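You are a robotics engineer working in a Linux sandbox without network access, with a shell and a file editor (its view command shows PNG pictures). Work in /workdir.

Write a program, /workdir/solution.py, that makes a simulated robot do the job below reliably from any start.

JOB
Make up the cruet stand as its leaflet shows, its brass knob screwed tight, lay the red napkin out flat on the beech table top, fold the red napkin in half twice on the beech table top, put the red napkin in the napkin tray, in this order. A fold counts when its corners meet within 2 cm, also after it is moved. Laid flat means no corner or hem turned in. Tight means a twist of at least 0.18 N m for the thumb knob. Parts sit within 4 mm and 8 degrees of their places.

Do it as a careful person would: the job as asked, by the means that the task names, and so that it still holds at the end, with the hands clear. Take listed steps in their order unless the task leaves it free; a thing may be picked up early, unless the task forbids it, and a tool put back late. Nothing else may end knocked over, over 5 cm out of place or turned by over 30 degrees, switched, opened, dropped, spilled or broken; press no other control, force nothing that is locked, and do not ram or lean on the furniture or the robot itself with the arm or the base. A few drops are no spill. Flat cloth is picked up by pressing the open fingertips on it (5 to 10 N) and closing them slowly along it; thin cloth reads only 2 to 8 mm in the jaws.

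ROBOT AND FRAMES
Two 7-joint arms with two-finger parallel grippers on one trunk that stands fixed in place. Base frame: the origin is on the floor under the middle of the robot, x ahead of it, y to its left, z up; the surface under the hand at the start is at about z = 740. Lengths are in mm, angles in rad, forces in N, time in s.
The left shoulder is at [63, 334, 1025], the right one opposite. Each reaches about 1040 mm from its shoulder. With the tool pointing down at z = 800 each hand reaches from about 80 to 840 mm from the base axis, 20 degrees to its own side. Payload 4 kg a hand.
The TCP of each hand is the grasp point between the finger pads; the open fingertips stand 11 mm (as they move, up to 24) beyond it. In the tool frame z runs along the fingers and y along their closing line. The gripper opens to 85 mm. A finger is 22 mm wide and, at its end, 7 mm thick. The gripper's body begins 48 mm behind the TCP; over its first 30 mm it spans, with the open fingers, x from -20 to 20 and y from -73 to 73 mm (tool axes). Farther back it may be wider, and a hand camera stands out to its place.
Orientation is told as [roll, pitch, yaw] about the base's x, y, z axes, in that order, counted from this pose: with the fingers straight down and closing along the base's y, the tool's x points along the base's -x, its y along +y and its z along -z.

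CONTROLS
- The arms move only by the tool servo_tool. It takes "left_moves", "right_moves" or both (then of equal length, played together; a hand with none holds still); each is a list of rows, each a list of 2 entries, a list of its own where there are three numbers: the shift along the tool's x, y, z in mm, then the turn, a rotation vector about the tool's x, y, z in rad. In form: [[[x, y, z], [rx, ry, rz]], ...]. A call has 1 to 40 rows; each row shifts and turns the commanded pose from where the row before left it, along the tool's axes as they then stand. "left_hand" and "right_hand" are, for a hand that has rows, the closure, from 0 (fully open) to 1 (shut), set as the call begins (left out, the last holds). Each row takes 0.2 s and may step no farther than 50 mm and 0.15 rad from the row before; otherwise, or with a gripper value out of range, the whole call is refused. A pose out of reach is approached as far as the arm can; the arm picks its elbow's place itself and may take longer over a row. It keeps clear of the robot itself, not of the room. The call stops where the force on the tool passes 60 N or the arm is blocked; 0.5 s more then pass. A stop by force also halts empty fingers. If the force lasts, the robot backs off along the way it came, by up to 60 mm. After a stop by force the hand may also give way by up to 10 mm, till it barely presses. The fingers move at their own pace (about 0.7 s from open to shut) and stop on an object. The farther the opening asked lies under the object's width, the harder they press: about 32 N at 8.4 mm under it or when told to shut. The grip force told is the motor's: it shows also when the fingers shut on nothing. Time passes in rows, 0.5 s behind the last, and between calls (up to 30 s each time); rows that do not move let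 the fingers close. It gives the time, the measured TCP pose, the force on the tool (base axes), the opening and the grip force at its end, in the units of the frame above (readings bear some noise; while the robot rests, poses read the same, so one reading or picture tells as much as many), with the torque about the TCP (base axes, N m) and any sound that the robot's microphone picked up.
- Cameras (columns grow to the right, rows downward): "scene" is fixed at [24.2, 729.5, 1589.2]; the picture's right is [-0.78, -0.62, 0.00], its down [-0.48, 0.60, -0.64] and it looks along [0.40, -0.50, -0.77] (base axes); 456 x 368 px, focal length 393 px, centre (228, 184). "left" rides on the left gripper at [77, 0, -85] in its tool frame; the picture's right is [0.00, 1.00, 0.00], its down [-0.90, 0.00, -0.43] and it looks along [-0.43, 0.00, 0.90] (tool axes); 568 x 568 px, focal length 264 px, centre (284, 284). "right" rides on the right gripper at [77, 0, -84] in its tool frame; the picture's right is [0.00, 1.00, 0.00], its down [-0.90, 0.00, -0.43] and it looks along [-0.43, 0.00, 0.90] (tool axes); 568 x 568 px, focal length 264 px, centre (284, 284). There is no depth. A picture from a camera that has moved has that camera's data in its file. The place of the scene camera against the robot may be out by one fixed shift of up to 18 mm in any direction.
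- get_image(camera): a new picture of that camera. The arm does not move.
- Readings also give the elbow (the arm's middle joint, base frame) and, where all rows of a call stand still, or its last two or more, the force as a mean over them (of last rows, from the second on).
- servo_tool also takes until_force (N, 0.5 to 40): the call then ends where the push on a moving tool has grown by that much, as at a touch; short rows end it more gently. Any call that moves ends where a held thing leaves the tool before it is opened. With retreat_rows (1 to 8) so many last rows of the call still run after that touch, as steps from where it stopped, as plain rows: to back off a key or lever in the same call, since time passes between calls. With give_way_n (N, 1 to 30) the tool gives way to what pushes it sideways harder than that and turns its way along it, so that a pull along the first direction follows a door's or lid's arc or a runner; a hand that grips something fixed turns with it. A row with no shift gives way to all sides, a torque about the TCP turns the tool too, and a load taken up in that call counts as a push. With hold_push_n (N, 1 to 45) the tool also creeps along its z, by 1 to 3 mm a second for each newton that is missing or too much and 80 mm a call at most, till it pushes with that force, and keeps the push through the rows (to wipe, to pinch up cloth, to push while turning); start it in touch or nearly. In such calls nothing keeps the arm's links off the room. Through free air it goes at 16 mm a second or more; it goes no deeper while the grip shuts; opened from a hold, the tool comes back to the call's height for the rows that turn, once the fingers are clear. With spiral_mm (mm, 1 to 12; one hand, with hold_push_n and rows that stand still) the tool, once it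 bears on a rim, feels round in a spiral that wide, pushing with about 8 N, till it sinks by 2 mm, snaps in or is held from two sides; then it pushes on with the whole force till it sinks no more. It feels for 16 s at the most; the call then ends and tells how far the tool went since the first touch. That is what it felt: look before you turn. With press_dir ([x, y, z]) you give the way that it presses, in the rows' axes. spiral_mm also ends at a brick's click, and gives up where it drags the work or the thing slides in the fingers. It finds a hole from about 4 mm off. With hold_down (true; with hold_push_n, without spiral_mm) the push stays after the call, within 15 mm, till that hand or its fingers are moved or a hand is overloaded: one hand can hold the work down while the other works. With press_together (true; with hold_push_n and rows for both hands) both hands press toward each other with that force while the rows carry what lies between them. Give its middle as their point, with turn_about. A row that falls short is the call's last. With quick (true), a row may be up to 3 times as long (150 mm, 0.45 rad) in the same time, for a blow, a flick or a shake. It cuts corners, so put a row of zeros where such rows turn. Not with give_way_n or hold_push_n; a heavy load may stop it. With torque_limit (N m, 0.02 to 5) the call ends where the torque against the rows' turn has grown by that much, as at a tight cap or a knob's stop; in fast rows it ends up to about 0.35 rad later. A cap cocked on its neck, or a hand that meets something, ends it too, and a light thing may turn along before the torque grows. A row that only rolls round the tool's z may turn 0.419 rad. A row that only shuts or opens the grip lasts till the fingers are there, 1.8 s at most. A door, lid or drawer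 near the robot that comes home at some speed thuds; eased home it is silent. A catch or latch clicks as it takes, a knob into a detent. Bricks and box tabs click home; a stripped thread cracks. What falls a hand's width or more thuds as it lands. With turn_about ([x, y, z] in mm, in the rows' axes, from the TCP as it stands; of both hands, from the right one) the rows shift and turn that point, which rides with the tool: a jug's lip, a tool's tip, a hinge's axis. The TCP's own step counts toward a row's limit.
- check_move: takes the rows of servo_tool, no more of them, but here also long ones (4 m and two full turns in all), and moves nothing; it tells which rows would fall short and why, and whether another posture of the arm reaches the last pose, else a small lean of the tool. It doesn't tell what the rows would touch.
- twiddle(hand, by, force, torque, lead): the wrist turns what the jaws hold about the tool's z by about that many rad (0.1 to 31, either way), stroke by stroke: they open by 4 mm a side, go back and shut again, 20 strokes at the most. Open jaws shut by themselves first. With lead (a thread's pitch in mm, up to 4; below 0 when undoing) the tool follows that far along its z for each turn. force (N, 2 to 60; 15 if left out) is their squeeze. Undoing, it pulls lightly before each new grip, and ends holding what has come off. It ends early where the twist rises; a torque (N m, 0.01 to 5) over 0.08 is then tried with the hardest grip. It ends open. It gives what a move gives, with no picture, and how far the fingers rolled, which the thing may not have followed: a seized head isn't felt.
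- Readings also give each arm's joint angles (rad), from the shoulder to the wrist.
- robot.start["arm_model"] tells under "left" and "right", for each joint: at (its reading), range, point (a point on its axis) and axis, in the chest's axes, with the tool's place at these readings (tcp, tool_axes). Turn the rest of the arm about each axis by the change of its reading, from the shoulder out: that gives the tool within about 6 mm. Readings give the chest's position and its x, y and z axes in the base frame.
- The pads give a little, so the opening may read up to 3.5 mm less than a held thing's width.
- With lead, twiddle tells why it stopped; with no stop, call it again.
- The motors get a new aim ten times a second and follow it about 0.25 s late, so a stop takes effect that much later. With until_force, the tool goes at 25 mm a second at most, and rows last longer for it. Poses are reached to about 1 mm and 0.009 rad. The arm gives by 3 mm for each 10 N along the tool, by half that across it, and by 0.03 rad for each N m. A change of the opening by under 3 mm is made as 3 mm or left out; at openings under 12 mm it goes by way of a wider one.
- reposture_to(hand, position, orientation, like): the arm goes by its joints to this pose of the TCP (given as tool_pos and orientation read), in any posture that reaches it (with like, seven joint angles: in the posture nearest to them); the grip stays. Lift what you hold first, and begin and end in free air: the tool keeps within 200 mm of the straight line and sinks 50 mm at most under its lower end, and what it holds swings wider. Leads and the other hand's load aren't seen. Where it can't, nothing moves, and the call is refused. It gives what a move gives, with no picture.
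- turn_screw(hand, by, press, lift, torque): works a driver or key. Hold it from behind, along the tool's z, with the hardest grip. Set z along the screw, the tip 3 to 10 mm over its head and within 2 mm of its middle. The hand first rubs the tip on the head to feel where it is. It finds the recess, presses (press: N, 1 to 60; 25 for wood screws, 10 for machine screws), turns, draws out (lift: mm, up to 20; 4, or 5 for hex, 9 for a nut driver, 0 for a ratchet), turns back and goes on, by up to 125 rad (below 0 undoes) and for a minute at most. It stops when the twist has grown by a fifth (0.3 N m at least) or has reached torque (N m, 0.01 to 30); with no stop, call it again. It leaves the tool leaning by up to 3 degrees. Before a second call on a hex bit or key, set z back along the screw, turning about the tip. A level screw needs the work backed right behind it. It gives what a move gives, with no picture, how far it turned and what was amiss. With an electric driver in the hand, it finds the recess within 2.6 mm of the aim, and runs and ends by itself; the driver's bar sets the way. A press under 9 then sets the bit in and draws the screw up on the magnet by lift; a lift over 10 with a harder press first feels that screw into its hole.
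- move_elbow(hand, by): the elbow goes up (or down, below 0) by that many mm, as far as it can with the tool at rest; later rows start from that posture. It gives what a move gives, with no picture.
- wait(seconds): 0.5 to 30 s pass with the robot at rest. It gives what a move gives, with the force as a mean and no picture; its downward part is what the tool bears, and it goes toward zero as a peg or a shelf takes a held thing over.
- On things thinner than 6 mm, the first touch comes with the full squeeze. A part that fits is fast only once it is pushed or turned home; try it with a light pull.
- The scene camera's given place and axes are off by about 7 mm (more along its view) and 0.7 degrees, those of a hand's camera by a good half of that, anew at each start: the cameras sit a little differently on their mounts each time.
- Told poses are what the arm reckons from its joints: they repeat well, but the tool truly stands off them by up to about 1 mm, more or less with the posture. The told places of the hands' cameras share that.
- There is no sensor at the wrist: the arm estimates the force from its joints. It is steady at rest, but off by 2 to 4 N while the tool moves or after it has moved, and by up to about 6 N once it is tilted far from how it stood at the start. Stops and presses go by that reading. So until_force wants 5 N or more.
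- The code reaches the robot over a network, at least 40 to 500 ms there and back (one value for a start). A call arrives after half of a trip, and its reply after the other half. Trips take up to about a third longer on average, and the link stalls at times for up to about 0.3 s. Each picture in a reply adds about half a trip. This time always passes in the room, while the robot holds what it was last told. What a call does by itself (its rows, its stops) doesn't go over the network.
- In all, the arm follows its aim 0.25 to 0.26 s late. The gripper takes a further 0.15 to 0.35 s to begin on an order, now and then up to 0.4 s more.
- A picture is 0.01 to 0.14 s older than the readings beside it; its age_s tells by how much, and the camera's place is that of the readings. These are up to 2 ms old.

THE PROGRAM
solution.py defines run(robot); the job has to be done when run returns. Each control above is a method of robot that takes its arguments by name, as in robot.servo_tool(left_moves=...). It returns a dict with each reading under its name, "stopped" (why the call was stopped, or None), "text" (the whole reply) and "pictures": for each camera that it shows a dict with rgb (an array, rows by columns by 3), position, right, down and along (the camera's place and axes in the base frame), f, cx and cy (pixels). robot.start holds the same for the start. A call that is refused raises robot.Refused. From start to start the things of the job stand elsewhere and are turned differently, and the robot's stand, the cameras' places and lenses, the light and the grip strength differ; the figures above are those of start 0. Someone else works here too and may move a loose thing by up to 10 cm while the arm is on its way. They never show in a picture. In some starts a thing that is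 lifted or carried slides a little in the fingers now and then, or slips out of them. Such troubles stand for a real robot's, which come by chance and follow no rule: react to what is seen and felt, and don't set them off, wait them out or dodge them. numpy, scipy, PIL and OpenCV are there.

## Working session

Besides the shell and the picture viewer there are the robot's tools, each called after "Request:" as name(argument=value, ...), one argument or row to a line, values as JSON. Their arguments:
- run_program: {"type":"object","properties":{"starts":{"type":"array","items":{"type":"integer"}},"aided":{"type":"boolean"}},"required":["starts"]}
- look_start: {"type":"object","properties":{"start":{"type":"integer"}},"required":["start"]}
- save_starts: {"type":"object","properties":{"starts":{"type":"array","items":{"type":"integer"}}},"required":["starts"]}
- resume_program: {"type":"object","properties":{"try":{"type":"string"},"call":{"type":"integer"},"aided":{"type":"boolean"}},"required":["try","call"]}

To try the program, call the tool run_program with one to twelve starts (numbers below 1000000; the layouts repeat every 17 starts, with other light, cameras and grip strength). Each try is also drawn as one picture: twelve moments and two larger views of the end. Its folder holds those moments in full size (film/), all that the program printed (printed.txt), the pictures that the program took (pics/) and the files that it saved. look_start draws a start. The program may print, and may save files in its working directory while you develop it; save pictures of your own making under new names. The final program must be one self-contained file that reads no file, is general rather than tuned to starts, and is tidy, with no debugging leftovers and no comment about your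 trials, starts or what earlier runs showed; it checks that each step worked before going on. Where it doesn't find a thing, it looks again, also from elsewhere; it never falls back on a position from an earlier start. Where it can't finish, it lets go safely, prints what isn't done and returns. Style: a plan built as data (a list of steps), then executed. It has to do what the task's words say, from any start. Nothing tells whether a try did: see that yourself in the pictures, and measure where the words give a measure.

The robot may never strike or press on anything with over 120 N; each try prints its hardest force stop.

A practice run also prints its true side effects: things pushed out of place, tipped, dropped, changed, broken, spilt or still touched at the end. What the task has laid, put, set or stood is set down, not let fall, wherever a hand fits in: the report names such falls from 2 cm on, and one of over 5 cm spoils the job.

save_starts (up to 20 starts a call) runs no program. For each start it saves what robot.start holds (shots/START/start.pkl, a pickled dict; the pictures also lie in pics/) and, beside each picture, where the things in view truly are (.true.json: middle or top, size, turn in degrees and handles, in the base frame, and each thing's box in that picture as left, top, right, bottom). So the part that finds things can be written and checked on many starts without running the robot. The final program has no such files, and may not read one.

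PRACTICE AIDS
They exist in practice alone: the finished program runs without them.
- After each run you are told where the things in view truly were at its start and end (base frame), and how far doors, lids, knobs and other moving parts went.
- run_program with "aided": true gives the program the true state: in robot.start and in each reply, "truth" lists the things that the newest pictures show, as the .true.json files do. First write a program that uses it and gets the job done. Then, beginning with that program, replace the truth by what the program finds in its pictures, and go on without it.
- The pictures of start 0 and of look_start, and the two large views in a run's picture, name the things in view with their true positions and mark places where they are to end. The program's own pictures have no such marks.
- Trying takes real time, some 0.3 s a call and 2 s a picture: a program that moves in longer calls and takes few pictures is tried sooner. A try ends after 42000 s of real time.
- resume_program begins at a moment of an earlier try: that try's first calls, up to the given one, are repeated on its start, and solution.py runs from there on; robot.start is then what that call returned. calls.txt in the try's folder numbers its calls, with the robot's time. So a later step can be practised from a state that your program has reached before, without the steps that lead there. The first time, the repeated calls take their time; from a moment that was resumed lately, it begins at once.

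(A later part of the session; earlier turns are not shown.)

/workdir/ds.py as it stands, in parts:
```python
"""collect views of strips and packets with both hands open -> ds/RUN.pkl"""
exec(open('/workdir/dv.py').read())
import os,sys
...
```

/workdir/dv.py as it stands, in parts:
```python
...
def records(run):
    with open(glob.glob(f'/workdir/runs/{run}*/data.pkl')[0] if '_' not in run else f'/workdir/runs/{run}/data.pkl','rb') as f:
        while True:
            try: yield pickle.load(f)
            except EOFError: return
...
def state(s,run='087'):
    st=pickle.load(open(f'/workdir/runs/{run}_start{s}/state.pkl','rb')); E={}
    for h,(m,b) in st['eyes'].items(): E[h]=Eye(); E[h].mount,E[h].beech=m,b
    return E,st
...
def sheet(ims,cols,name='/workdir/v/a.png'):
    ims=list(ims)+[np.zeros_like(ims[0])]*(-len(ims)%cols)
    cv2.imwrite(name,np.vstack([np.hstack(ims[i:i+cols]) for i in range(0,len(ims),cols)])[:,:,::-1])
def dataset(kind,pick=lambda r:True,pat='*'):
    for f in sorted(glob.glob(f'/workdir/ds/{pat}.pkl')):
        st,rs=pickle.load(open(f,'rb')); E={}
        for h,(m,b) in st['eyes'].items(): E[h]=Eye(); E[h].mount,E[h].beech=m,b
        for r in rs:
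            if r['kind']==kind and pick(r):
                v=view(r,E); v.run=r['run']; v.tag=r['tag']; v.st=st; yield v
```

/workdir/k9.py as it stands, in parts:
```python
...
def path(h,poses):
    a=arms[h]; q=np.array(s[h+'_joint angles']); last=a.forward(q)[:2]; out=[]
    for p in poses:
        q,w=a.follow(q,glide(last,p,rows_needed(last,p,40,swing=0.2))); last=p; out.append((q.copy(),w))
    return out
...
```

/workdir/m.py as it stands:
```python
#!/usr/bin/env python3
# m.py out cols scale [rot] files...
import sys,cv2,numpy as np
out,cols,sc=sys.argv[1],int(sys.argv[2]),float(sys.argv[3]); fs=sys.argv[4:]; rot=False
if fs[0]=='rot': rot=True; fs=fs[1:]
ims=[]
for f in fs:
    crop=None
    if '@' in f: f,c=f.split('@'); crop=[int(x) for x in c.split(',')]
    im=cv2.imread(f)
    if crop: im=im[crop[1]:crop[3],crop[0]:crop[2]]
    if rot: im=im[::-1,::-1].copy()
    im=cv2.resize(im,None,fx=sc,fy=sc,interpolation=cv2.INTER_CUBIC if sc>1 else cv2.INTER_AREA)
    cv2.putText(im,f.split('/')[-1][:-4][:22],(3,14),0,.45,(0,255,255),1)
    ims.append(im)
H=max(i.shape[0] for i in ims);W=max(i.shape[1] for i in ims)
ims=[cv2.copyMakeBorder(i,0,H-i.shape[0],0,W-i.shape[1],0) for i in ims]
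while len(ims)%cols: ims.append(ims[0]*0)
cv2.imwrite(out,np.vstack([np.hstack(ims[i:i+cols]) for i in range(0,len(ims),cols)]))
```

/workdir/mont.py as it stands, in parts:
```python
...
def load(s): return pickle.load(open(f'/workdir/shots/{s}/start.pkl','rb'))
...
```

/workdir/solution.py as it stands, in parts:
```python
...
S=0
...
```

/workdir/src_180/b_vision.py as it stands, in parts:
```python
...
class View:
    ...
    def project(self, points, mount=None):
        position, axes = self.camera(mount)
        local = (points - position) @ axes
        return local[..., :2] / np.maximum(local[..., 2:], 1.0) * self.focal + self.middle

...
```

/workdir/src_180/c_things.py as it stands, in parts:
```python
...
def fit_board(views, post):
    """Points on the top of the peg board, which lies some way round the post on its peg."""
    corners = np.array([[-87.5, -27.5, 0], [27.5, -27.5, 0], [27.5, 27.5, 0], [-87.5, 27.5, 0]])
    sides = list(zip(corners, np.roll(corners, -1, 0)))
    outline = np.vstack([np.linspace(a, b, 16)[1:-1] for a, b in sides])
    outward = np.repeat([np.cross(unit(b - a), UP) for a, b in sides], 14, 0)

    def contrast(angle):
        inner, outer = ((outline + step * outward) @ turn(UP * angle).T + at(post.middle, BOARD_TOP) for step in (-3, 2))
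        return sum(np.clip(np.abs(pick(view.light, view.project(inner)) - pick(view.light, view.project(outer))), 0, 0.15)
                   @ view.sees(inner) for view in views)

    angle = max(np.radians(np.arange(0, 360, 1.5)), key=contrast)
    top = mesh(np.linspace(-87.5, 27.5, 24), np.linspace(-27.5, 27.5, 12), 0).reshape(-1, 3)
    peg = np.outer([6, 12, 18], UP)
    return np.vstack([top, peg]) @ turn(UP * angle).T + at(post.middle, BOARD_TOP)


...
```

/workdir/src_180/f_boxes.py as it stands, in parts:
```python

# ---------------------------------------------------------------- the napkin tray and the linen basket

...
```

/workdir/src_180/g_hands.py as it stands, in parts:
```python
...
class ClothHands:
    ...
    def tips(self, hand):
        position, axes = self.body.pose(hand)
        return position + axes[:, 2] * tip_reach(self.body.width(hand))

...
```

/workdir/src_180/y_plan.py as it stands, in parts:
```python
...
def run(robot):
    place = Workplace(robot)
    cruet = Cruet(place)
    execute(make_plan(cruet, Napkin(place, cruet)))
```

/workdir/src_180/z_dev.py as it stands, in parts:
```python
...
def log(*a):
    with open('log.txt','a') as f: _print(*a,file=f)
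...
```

View /workdir/v/a.png

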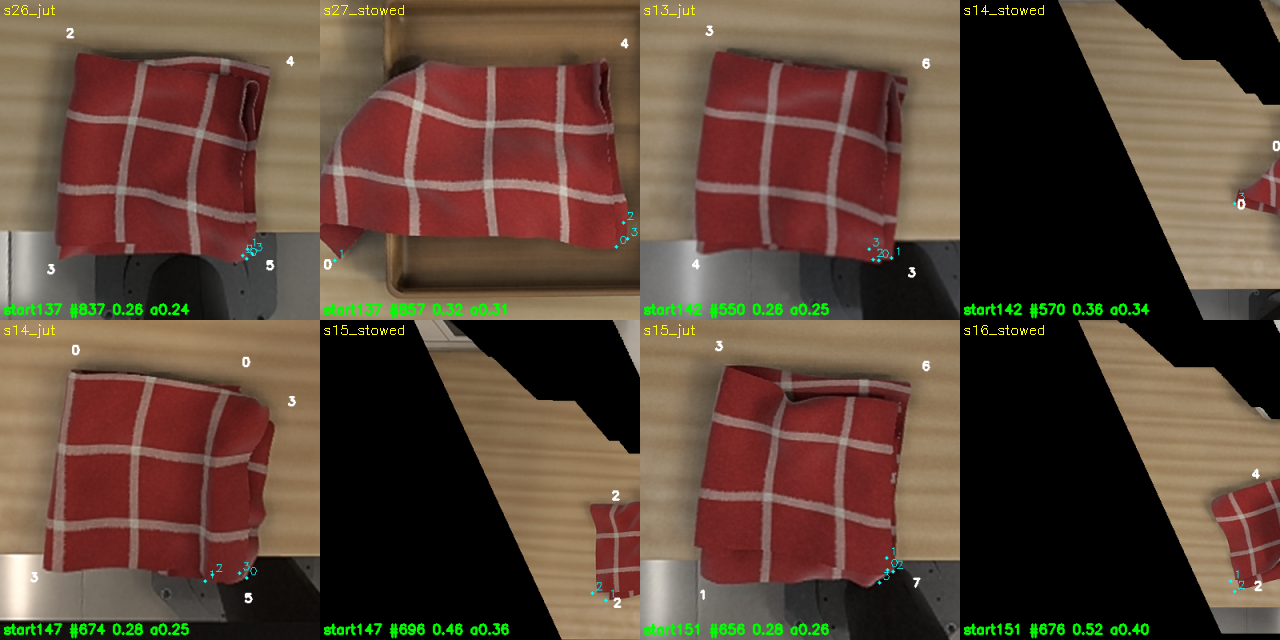

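```bash
cd /workdir; cat > f4.py <<'E'
import re,glob,sys
pat=sys.argv[2] if len(sys.argv)>2 else 'strip|jut|c0|clasped|over0.87|landed|packet|stowed'
for f in sorted(glob.glob(f'/workdir/runs/{sys.argv[1]}*/log.txt')):
    print('==',f.split('/')[3][-3:]); last=None; out=[]
    for l in open(f):
        if m:=re.match(r'>> +('+pat+r') +(?:call |#)(\d+)(?: t .*area \S+)? (.*)',l):
            t=re.sub(r'\(\[[^\]]*\], 8\d\.\d\)','',m[3]); t=re.sub(r'[\[\],()]+',lambda k:'|' if ']' in k[0] else '',t).replace('order ','').replace('SPREAD','S')
            if m[1]==last=='jut': out.pop()
            out.append(f'{m[1][:5]} {m[2]} {t}'); last=m[1]
    print('\n'.join(out))
E
for s in 143 144 147 151 149; do python3 f4.py 180_start$s; done; python3 f4.py 180_start145 'strip|laid|taut22.' | tail -9
```

```text
== 143
strip 602 01 413 185 741| -15 -4 6| 23 376 -131 741| 16 2 2|
jut 629 01 334 211 742| -10 -7 2| 23 386 -106 741| 15 7 2|
c0 638 10 327 203 756| 10 4 5| 23 386 -106 741| 15 7 2| tips 327 190 747| 1.2 |
strip 652 01 331 212 742| -8 -4 2| 23 384 -104 741| 15 7 2|
jut 655 01 331 212 742| -8 -4 2| 23 384 -104 741| 15 7 2|
c0 664 10 328 207 758| 7 3 1| 23 384 -104 741| 15 7 2| tips 328 193 748| 1.7 |
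clasp 676 10 328 207 758| 7 3 1| 23 384 -103 741| 15 7 2| tips 328 193 748| 1.7 462 202 746| 2.0|
over0 683 10 383 -47 818| 8 2 1| 23 383 -103 741| 16 7 2| tips 380 -47 800| 1.7 514 -36 768| 1.7|
lande 693 2310 384 -104 741| 15 7 2| 4 14 26| 11 15 28| S 33 18 tips 387 -78 754| 1.7 |
packe 701 2130 384 -103 741| 3 4 1| 15 6 2| 24 -18 9| S 31 30
== 144
strip 396 30 456 203 741| -4 -1 1| 21 430 -116 741| -6 11 3|
jut 431 30 383 179 726| -10 -1 8| 21 436 -133 741| -8 9 3|
c0 440 30 377 175 754| -5 0 2| 21 436 -133 741| -8 9 3| tips 378 163 746| 2.1 |
clasp 455 30 377 175 754| -4 0 2| 21 438 -131 741| -9 8 4| tips 378 163 746| 2.1 506 176 745| 2.3|
over0 462 03 423 -79 816| 4 1 0| 21 437 -131 741| -10 11 4| tips 425 -78 800| 1.6 551 -63 769| 2.1|
lande 471 2103 437 -131 740| -10 11 2| 5 13 25| 8 13 27| S 31 18 tips 447 -109 754| 1.6 |
packe 478 2130 437 -131 741| -10 11 2| -8 11 13| 1 0 19| S 23 15
jut 502 2130 383 -93 737| -8 13 3| -7 15 17| -1 3 24| S 24 16
c0 511 1320 376 -78 753| 0 -2 3| 10 -10 7| 6 -13 11| S 18 14 tips  378 -69 746| 2.3|
stowe 522 1320 488 -372 749| 0 2 2| 7 -12 6| 4 -12 9| S 16 15
== 147
strip 577 30 309 256 741| -7 -1 1| 12 275 -55 744| 6 -6 1|
jut 604 30 230 303 739| -7 -1 1| 12 276 -6 744| 6 -5 2|
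c0 613 30 232 298 758| -9 0 1| 12 276 -6 744| 6 -5 2| tips 230 282 747| 1.9 |
clasp 625 30 232 298 758| -9 0 1| 12 277 -4 744| 6 -4 1| tips 230 282 747| 1.9 354 289 741| 8.9|
over0 632 03 271 41 818| 8 3 1| 12 276 -3 744| 7 -5 2| tips 276 42 799| 1.9 400 52 769| 1.5|
lande 641 1203 279 -9 741| 6 -4 0| 8 10 23| 15 10 26| S 31 18 tips 291 15 752| 1.9 |
packe 652 1203 285 -16 741| 7 -4 0| 7 -18 6| 7 -7 17| S 20 19
jut 674 0123 231 126 736| -2 34 3| 3 28 3| 4 6 14| S 34 34
c0 683 1203 229 159 742| 5 -5 1| 10 -29 20| 15 -37 29| S 49 39 tips  229 148 746| 1.5|
stowe 696 21 326 -73 741| -12 -22 3| 03 334 -369 746| 15 2 9|
== 151
strip 563 03 340 244 743| 8 -9 6| 12 344 -73 741| -6 -1 0|
jut 591 03 272 247 735| -4 -15 4| 12 343 -66 741| -6 -3 0|
c0 600 30 266 232 752| 6 11 6| 12 342 -66 741| -5 -2 0| tips 280 227 747| 2.1 |
clasp 610 30 266 232 752| 7 11 6| 12 342 -64 741| -5 -2 0| tips 281 227 747| 2.1 398 233 748| 2.1|
over0 617 30 326 -18 805| 14 4 11| 12 342 -64 741| -9 -3 0| tips 339 -14 799| 2.1 454 -6 770| 2.1|
lande 626 1230 349 -66 742| -7 -7 0| -22 12 14| -10 6 25| S 28 25 tips 340 -47 756| 2.1 |
packe 633 1230 346 -66 741| -8 -9 0| -24 5 5| -7 -5 12| S 25 24
jut 656 3210 279 95 726| 9 -11 13| 20 -6 15| 10 -7 15| S 25 20
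c0 665 1230 299 89 742| -9 -3 11| -21 5 13| -7 -1 16| S 25 21 tips  277 103 747| 1.3|
stowe 676 557 -168 751| 345 -25 741| 329 -32 741| 391 -325 746|
== 149
strip 446 03 403 244 741| 6 -3 0| 21 386 -77 741| 0 8 2|
jut 474 30 330 227 733| -7 1 4| 21 392 -85 741| -3 8 1|
c0 483 30 330 224 756| -7 0 2| 21 391 -84 741| -3 8 2| tips 329 210 747| 2.1 |
clasp 494 30 330 224 756| -7 0 2| 21 392 -81 741| -3 7 1| tips 329 210 747| 2.1 458 221 744| 2.3|
over0 501 30 390 -27 817| -7 -1 1| 21 385 -77 741| -3 7 1| tips 386 -28 801| 2.1 498 -17 770| 2.1|
lande 510 2103 384 -77 741| -3 6 1| 5 10 30| 12 11 31| S 35 16 tips 392 -54 760| 1.6 |
strip 529 2103 384 -77 741| -3 5 1| -2 -1 4| -10 12 6| S 16 15
laid 620 03 382 208 741| 7 -35 5| 12 420 -111 741| -2 34 1| tips 402 157 745| 1.6 425 -63 743| 1.9|
strip 631 03 380 199 741| 7 -35 3| 12 423 -119 741| -4 4 4|
laid 686 689 213 746| 704 -99 746| 390 -95 741| 408 154 741| tips 385 140 745| 1.9 385 -82 744| 1.9|
laid 730 687 192 746| 688 -121 746| 376 -104 741| 384 163 746| tips 385 149 744| 1.6 385 -89 743| 1.9|
laid 776 684 156 741| 693 -93 741| 385 -147 742| 378 164 753| tips 675 142 745| 1.9 675 -79 745| 1.9|
taut2 808 546 197 800| 581 -114 806| 519 -87 1057| 544 165 1069| tips 531 145 1072| 1.9 528 -84 1073| 1.9|
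laid 827 03 380 214 741| 29 -28 9| 12 402 -103 741| -1 34 1| tips 399 166 745| 1.9 410 -54 743| 1.9|
strip 839 03 379 211 741| 18 -8 15| 12 403 -108 741| -4 9 2|
laid 889 369 185 743| 542 -29 746| 422 -64 740| 386 185 765| tips 385 185 745| 2.7 386 -96 744| 1.9|
```

```bash
cd /workdir; fs=""; for s in 143 144 147 151 145 149; do fs="$fs $(ls runs/180_start$s/s*strip.png | head -1)"; done;  for s in 143 144 147 151 137 152; do fs="$fs $(ls runs/180_start$s/s*packet.png | head -1)"; done; python3 m.py v/a.png 6 0.7 $fs
```

```text
(no output)
```

View /workdir/v/a.png

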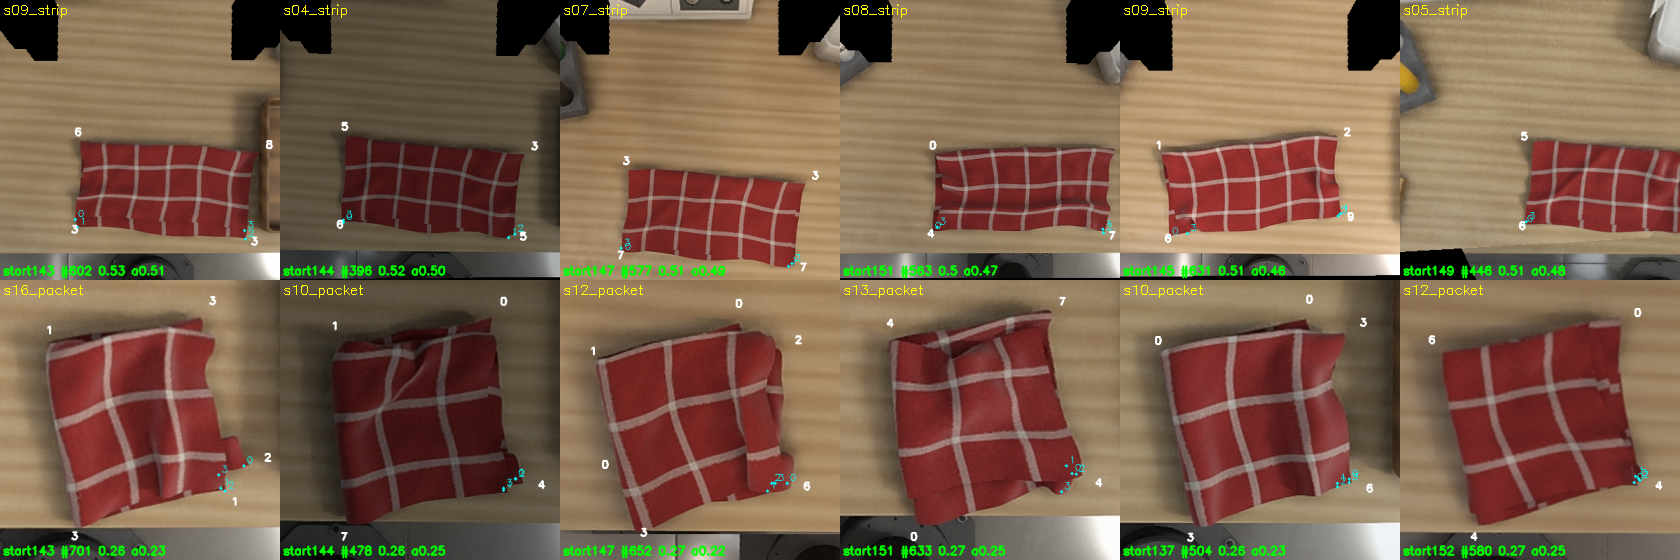

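```bash
cd /workdir; cat > f5.py <<'E'
import re,glob,sys,ast,numpy as np
I=lambda v:' '.join(f'{x:3.0f}' for x in np.ravel(v))
print('start | held-tips@clamp | seen goal-true, first goal-true | tips-bottom @land | held-bottom @land | final inner, outer - bottom | bottom moved | pair b, pair t | w')
for f in sorted(sum((glob.glob(f'/workdir/runs/{r}*/log.txt') for r in sys.argv[1:]),[])):
    C=None;S={}
    for l in open(f):
        if m:=re.match(r'#\d+ +pic \w+ (\[\[.*\]\])',l): C=np.array(ast.literal_eval(m[1]))
        elif m:=re.match(r'>> +(clasped|landed) .*tips (.*)',l): S[m[1]]=(C,ast.literal_eval(m[2]))
        elif l.startswith('>>   goal ['): S['g']=np.array([float(x) for x in re.findall(r'-?\d+\.?\d*(?:e[-+]\d+)?',l)]).reshape(2,3)
        elif re.match(r'>> (packet|strip) ',l) and 'landed' in S:
            C0,t0=S['clasped']; C1,t1=S['landed']; o=np.argsort(C0[:,1]); b=o[:2][np.argsort(C0[o[:2],2])]; t=o[2:][np.argsort(C1[o[2:],2])]; B=C1[b].mean(0)
            print(f.split('/')[3][-3:],I((C0[t].mean(0)-t0[0][0])[:2]),'|',I((S['g'][0]-B)[:2]),',',I((S['g'][1]-B)[:2]),'|',I((t1[0][0]-B)[:2]),'|',I((C1[t].mean(0)-B)[:2]),'|',I(C[t[0]]-C[b].mean(0)),',',I(C[t[1]]-C[b].mean(0)),'|',I((C[b].mean(0)-B)[:2]),'|',I((C1[b[1]]-C1[b[0]])[:2]),',',I((C1[t[1]]-C1[t[0]])[:2]),'|',t0[0][1],t0[1][1]); S={}
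E
python3 f5.py 178 180; python3 f3.py 180 | tail -16 | cut -c1-200; fs=""; for s in 143 144 147 151 137 152; do fs="$fs $(ls runs/180_start$s/s*landedl.png | head -1)@134,170,434,420"; done; python3 m.py v/a.png 6 0.9 $fs
```

```text
start | held-tips@clamp | seen goal-true, first goal-true | tips-bottom @land | held-bottom @land | final inner, outer - bottom | bottom moved | pair b, pair t | w
t91  -3  16 |   4  -0 ,   7  -5 |  10  22 |   8   8 |   0  -4   1 ,   6 -12   5 |   0   0 |  -3   0 ,   0  -3 | 2.1 2.8
137  -6  13 |   0   1 ,  -2  -0 |   6  23 |   0  10 |   6 -11   0 ,   2 -11   0 |   0  -1 |   3   0 ,   3  -5 | 1.9 1.9
137   0  15 |   4  -0 ,   2  -5 |   9  22 |  10   9 |   6  -6   2 ,  -1  -2   6 |   0  -0 |  -4   4 ,  -4  -4 | 1.9 2.9
139  -4  18 |  -0  -1 ,  -0  -7 |   6  21 |   5   4 |   8 -10  -0 ,   9   2   4 |  -0  -0 |   1   2 ,   9   1 | 2.2 2.5
142  -4  14 |   2  -0 ,   4  -3 |  10  26 |   4  12 |   0   2   2 ,   1  -0   2 |   0  -6 |  -5   0 ,   0  -6 | 2.0 3.6
143   4  16 |  -9  -2 ,  -7  -6 |  -4  22 |   0  11 |  -4   1   0 ,  16 -21   8 |   0   0 |  15   7 ,   7   1 | 1.7 2.0
144  -3  12 |   7  -5 ,  -7 -11 |  15  16 |  12   8 |   6  -6  18 ,  -3   6  12 |   0   0 | -10  11 ,   3   0 | 2.1 2.3
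147  -2  16 |  -1   2 ,  -9  -6 |   9  26 |   8  12 |   4 -16   6 ,   4  -5  17 |   6  -7 |   6  -4 ,   7   0 | 1.9 8.9
149  -2  14 |   3  -3 ,   7 -14 |  10  20 |  10   8 |  -0  -4   4 ,  -8  10   6 |   0  -0 |  -3   6 ,   7   1 | 2.1 2.3
150  -4  12 |   2   0 ,  -1  -3 |   6  22 |   4  12 |  -3   6   2 ,   3   0   4 |   0  -0 |  -3   2 ,   3  -6 | 1.7 2.1
151 -12  10 | -12   2 ,  -7  -5 |  -6  22 | -12  12 | -20  10   5 ,  -3  -0  12 |  -4  -1 |   7   7 ,  12  -6 | 2.1 2.1
152  -5  13 |  -0   3 ,  -1   2 |   6  26 |   1  15 |   3   4   4 ,  -3   4  10 |  -0   0 |  -1  -1 ,  -5  -3 | 2.0 1.5
150 462 R c2 231 2.1 ear None pin   9  16 -1 laid  10  14 -3 open  13  44 -1 seen   1  -1 moved   0   3 ERR   2  -6  2
151 532 R c2 230 2.1 ear None pin  16  13 -1 laid  16  11 -6 open  17  43 -4 seen   3   1 moved   0  -3 ERR   6   1  1
152 480 R c2 231 2.0 ear None pin   9  15 -1 laid   9  16 -2 open   6  47 -1 seen   0  -1 moved  -1   1 ERR  -4  -2  2
137 402 R c1 229 1.9 ear None pin  10  15 -1 laid  11  13 -2 open  15  45 -2 seen   2  -1 moved   4  -2 ERR  -3   0  1
137 709 L c3 229 1.9 ear None pin  11  15 -1 laid  13  15 -1 open  14  45  0 seen   2   0 moved   7   2 ERR  -5  -3  2
139 384 R c1 229 2.2 ear None pin  12  16 -1 laid  12  15 -1 open  15  44  0 seen  -4   1 moved  -1   3 ERR  -1  -4  2
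142 418 L c1 232 2.0 ear None pin  13  14 -2 laid  13  14 -3 open  12  51 -1 seen   2  -1 moved  -4  11 ERR   4  -7  2
143 572 R c3 232 2.0 ear None pin  11  17 -1 laid  13  14 -3 open  17  45 -2 seen   2  -1 moved  19   2 ERR -16  -3  2
144 365 R c1 230 2.1 ear None pin   9  16 -1 laid  11  15 -3 open  13  43 -3 seen   2   0 moved   0   0 ERR  -1  -6  1
145 601 L c3 229 1.6 ear None pin  15  18  0 laid  13  16  1 open  13  11  0 seen   0   0 moved   5   0 ERR  -8 -33  4
145 808 L c3 229 1.9 ear None pin  -8  20  6 laid -10  20  5 open  -5  39 11 seen  -1   0 moved   5  -2 ERR -25  -6 15
147 546 R c1 229 1.9 ear None pin   9  15 -1 laid  12  13 -3 open  15  41  2 seen   6   2 moved   1   0 ERR   3  -2  0
149 411 R c1 229 2.1 ear None pin  13  16 -1 laid  15  15 -1 open  18  50  0 seen  -2   0 moved   2  13 ERR  -1  -8  2
150 462 L c1 231 2.1 ear None pin  10  16 -2 laid  10  15 -2 open  11  43 -2 seen   0  -1 moved   1  10 ERR  -3 -13  2
151 532 L c3 230 2.1 ear None pin   4  15 -1 laid   4  15 -2 open   5  45  5 seen   1   0 moved   5   8 ERR -11  -9  8
152 480 L c1 231 2.0 ear None pin   9  16 -1 laid  11  14 -2 open  14  49 -2 seen   1   0 moved   6   6 ERR  -5  -3  1
```

View /workdir/v/a.png

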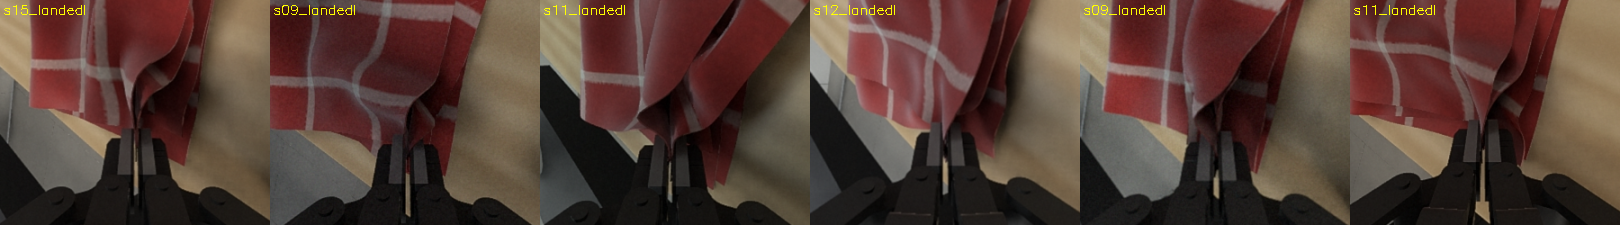

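```bash
cd /workdir; cat ds.py | head -30; cat > ds2.py <<'E'
"""collect tagged close-ups and overview looks of strips/packets into ds2/"""
import glob,pickle,sys,re,os
os.makedirs('/workdir/ds2',exist_ok=True)
for d in sorted(sum((glob.glob(f'/workdir/runs/{r}_*') for r in sys.argv[1:]),[])):
    if not os.path.exists(d+'/state.pkl'): continue
    L=open(d+'/log.txt').read(); kinds={int(n):k for k,n in re.findall(r'>> (strip|packet|jut|stowed) call (\d+)',L)}; rs=[]
    with open(d+'/data.pkl','rb') as f:
        while True:
            try: r=pickle.load(f)
            except EOFError: break
            if r['cam']!='scene' and (r['tag'] or r['n'] in kinds): r['kind']=('c_'+r['tag']) if r['tag'] else kinds[r['n']]; r['run']=d.split('/')[-1]; rs.append(r)
    pickle.dump((pickle.load(open(d+'/state.pkl','rb')),rs),open('/workdir/ds2/'+d.split('/')[-1]+'.pkl','wb'))
E
python3 ds2.py 177 180; sed -i "s#def dataset(kind,pick=lambda r:True,pat='\*'):#def dataset(kind,pick=lambda r:True,pat='*',folder='ds2'):#; s#/workdir/ds/{pat}#/workdir/{folder}/{pat}#" dv.py; cat > /tmp/t.py <<'E'
exec(open('/workdir/dv.py').read())
V=list(dataset('c_packet',pat='180*')); ims=[]
for v in V[::2]:
    c=v.C.mean(0); u=v.project(c+[25,25,0]).astype(int); im=cv2.copyMakeBorder(v.rgb,150,150,150,150,0)[u[1]:u[1]+300,u[0]:u[0]+300]
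    im=np.clip(im*(150/np.percentile(im[...,0],50)),0,255).astype(np.uint8)
    for k in v.C: cv2.circle(im,tuple((v.project(k)-u+150).astype(int).tolist()),1,(0,255,255),-1)
    cv2.putText(im,v.run[-3:]+' %d'%max(np.linalg.norm(a-b) for a in v.C for b in v.C),(3,14),0,.5,(255,255,0),1); ims.append(im)
sheet(ims,5)
E
timeout 100 python3 /tmp/t.py
```

```text
"""collect views of strips and packets with both hands open -> ds/RUN.pkl"""
exec(open('/workdir/dv.py').read())
import os,sys
os.makedirs('ds',exist_ok=True)
def spread(C): return max(np.linalg.norm(p-q) for p in C for q in C)
def pairs(C): return min(max(np.linalg.norm(C[a]-C[b]),np.linalg.norm(C[c]-C[d])) for a,b,c,d in ((0,1,3,2),(0,3,1,2)))
for d in sorted(glob.glob('runs/1[2-9]*')+glob.glob('runs/2*')):
    run=d.split('/')[-1]
    if os.path.exists(f'ds/{run}.pkl') or not os.path.exists(d+'/state.pkl') or not os.path.exists(d+'/data.pkl'): continue
    st=pickle.load(open(d+'/state.pkl','rb')); out=[]
    for r in records(run):
        t=[t for t in r['truth'] or [] if t['name']=='red napkin']; h=r['cam']
        if h=='scene' or not t or 'own_corners' not in t[0]: continue
        C=np.array(t[0]['own_corners'])
        if min(r['now'][k+'_grip_width'] for k in HANDS)<30 or C[:,2].max()>775: continue
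        kind='packet' if spread(C)<60 and t[0]['lies_open']>0.22 else 'strip' if pairs(C)<45 and spread(C)>280 and t[0]['lies_open']>0.42 else None
        if kind: r['kind']=kind; r['run']=run; out.append(r)
    pickle.dump((st,out),open(f'ds/{run}.pkl','wb'))
```

View /workdir/v/a.png

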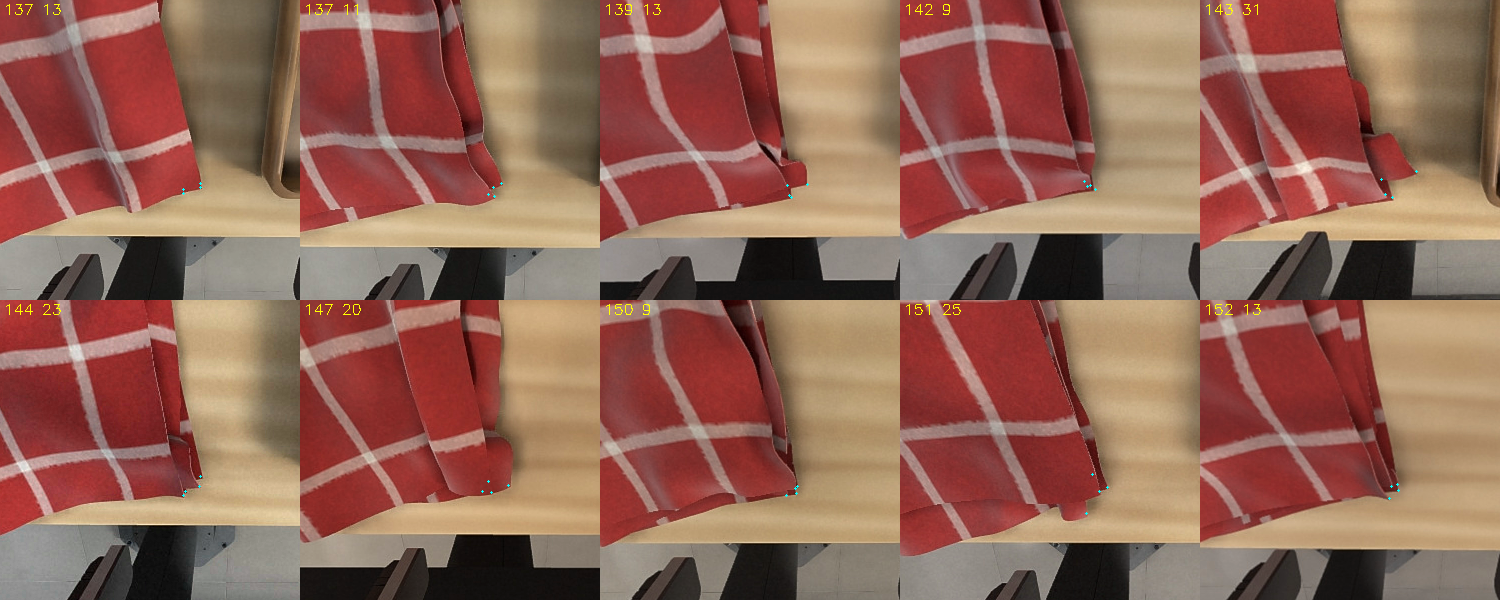

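```bash
cd /workdir; awk '/^#57[89] |^#58[0-9] |^#59[0-5] |goals/' runs/180_start143/log.txt | grep -E 'pic|goals' | cut -c1-130 | head -14; echo; grep -E '^#(50[89]|51[0-3]) ' runs/180_start149/log.txt | grep -v pic | cut -c1-330; echo; grep -nE 'STEP|!!' runs/180_start140/log.txt | cut -c1-110 | sed -n '1,22p'; cat > /tmp/t.py <<'E'
exec(open('/workdir/dv.py').read())
import sys
for run,name in (('180_start140','peg board'),('180_start137','napkin tray'),('180_start139','napkin tray'),('180_start143','napkin tray'),('180_start151','napkin tray')):
  last=None;ln=0
  for r in records(run):
    for t in r['truth'] or []:
        if t['name']==name and 'centre' in t:
            if last is None or np.abs(np.subtract(t['centre'],last)).max()>1.5: print(run,ln,r['n'],t['centre']); last=t['centre']
            ln=r['n']
E
timeout 100 python3 /tmp/t.py
```

```text
#580   pic left [[433.0, 164.0, 788.0], [393.0, 183.0, 746.0], [397.0, -128.0, 741.0], [433.0, -61.0, 787.0]] 0.53
#581   pic right [[433.0, 164.0, 788.0], [393.0, 183.0, 746.0], [397.0, -128.0, 741.0], [433.0, -61.0, 787.0]] 0.53
>>   goals [420, 191, 741] [395, -127, 741]
#583   pic left [[439.0, 144.0, 769.0], [394.0, 183.0, 746.0], [395.0, -129.0, 741.0], [420.0, -81.0, 768.0]] 0.53
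#584   pic right [[439.0, 144.0, 769.0], [394.0, 183.0, 746.0], [395.0, -129.0, 741.0], [420.0, -81.0, 768.0]] 0.53
>>   goals [413, 183, 741] [393, -128, 741]
#591   pic scene [[411.0, 151.0, 742.0], [400.0, 181.0, 748.0], [378.0, -133.0, 741.0], [396.0, -97.0, 742.0]] 0.51

#508 1316.7 servo L5 [388.5, -53.0, 797.7] [-0.59, 0.08, -3.01] q[1.0, -0.2, 1.6, -1.0] F[-1, 1, 0] w2.1 g19.7  [10s] 
#509 1317.9 servo L2 [392.0, -71.9, 776.1] [-0.83, 0.11, -3.04] q[0.5, -0.1, 2.0, -1.0] F[-2, 6, 14] w1.6 g19.7  [6s] 
#511 1319.6 servo L3 [394.1, -83.2, 785.6] [-0.8, 0.13, -3.03] q[0.5, -0.1, 2.0, -1.1] F[0, 3, 8] w34.1 g0.0  [5s] 
#512 1321.6 servo L2 [392.9, -82.8, 842.7] [-0.81, 0.13, -3.04] q[0.4, -0.0, 2.1, -1.1] F[1, -2, 0] w35.6 g0.0  [2s] {'left hand out of reach, approached as far as the arm can': 'row 2 (row 2: joint 6 at its end (1 is at the shoulder); short by 9.0 mm and 0.0 rad)'}
#513 1322.9 servo L3 [392.9, -82.8, 842.7] [-0.81, 0.13, -3.04] q[0.4, -0.0, 2.1, -1.1] F[1, -2, 0] w35.6 g0.0 R3 [401.7, -419.7, 1081.3] [-0.0, 0.0, -0.6] q[1.6, -0.0, 1.4, 2.8] F[1, -2, 0] w85.3 g0.1  [1s] 

1:== STEP find the cruet stand and its parts 0
19:== STEP put the post over the rod 17
54:== STEP start the knob on the thread 50
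105:!! FAILED start the knob on the thread 100 stopped in row 4 (left hand): the held thing left the tool; the
111:== STEP start the knob on the thread 105
166:== STEP screw the knob down 157
188:== STEP bring the wells within reach 176
189:== STEP put the rice vinegar cruet in its well 176
225:== STEP put the sesame oil cruet in its well 210
240:!! FAILED put the sesame oil cruet in its well 224 stopped in row 3 (left hand): the held thing left the t
246:== STEP put the sesame oil cruet in its well 229
348:== STEP put the pepper shaker in its well 327
368:!! FAILED put the pepper shaker in its well 346 the pepper shaker is not between the fingers
378:== STEP put the pepper shaker in its well 355
482:== STEP put the salt shaker in its well 455
510:== STEP make room on the beech top 481
526:== STEP make sure the knob is tight 496
563:!! FAILED make sure the knob is tight 528 the knob is not screwed down tight
569:== STEP make sure the knob is tight 533
644:!! FAILED make sure the knob is tight 605 the thumb knob was not found
650:== STEP make sure the knob is tight 610
722:!! FAILED make sure the knob is tight 679 the thumb knob was not found
180_start140 0 3 [389.0, 492.0, 755.0]
180_start140 341 357 [432.0, 484.0, 755.0]
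180_start140 481 491 [424.0, 490.0, 755.0]
180_start137 0 4 [508.0, -270.0, 754.0]
180_start137 808 819 [511.0, -276.0, 754.0]
180_start139 0 4 [408.0, -220.0, 754.0]
180_start139 478 487 [411.0, -225.0, 754.0]
180_start143 0 4 [508.0, -270.0, 754.0]
180_start143 693 701 [513.0, -276.0, 754.0]
180_start151 0 3 [458.0, -270.0, 754.0]
180_start151 626 637 [461.0, -275.0, 754.0]
```

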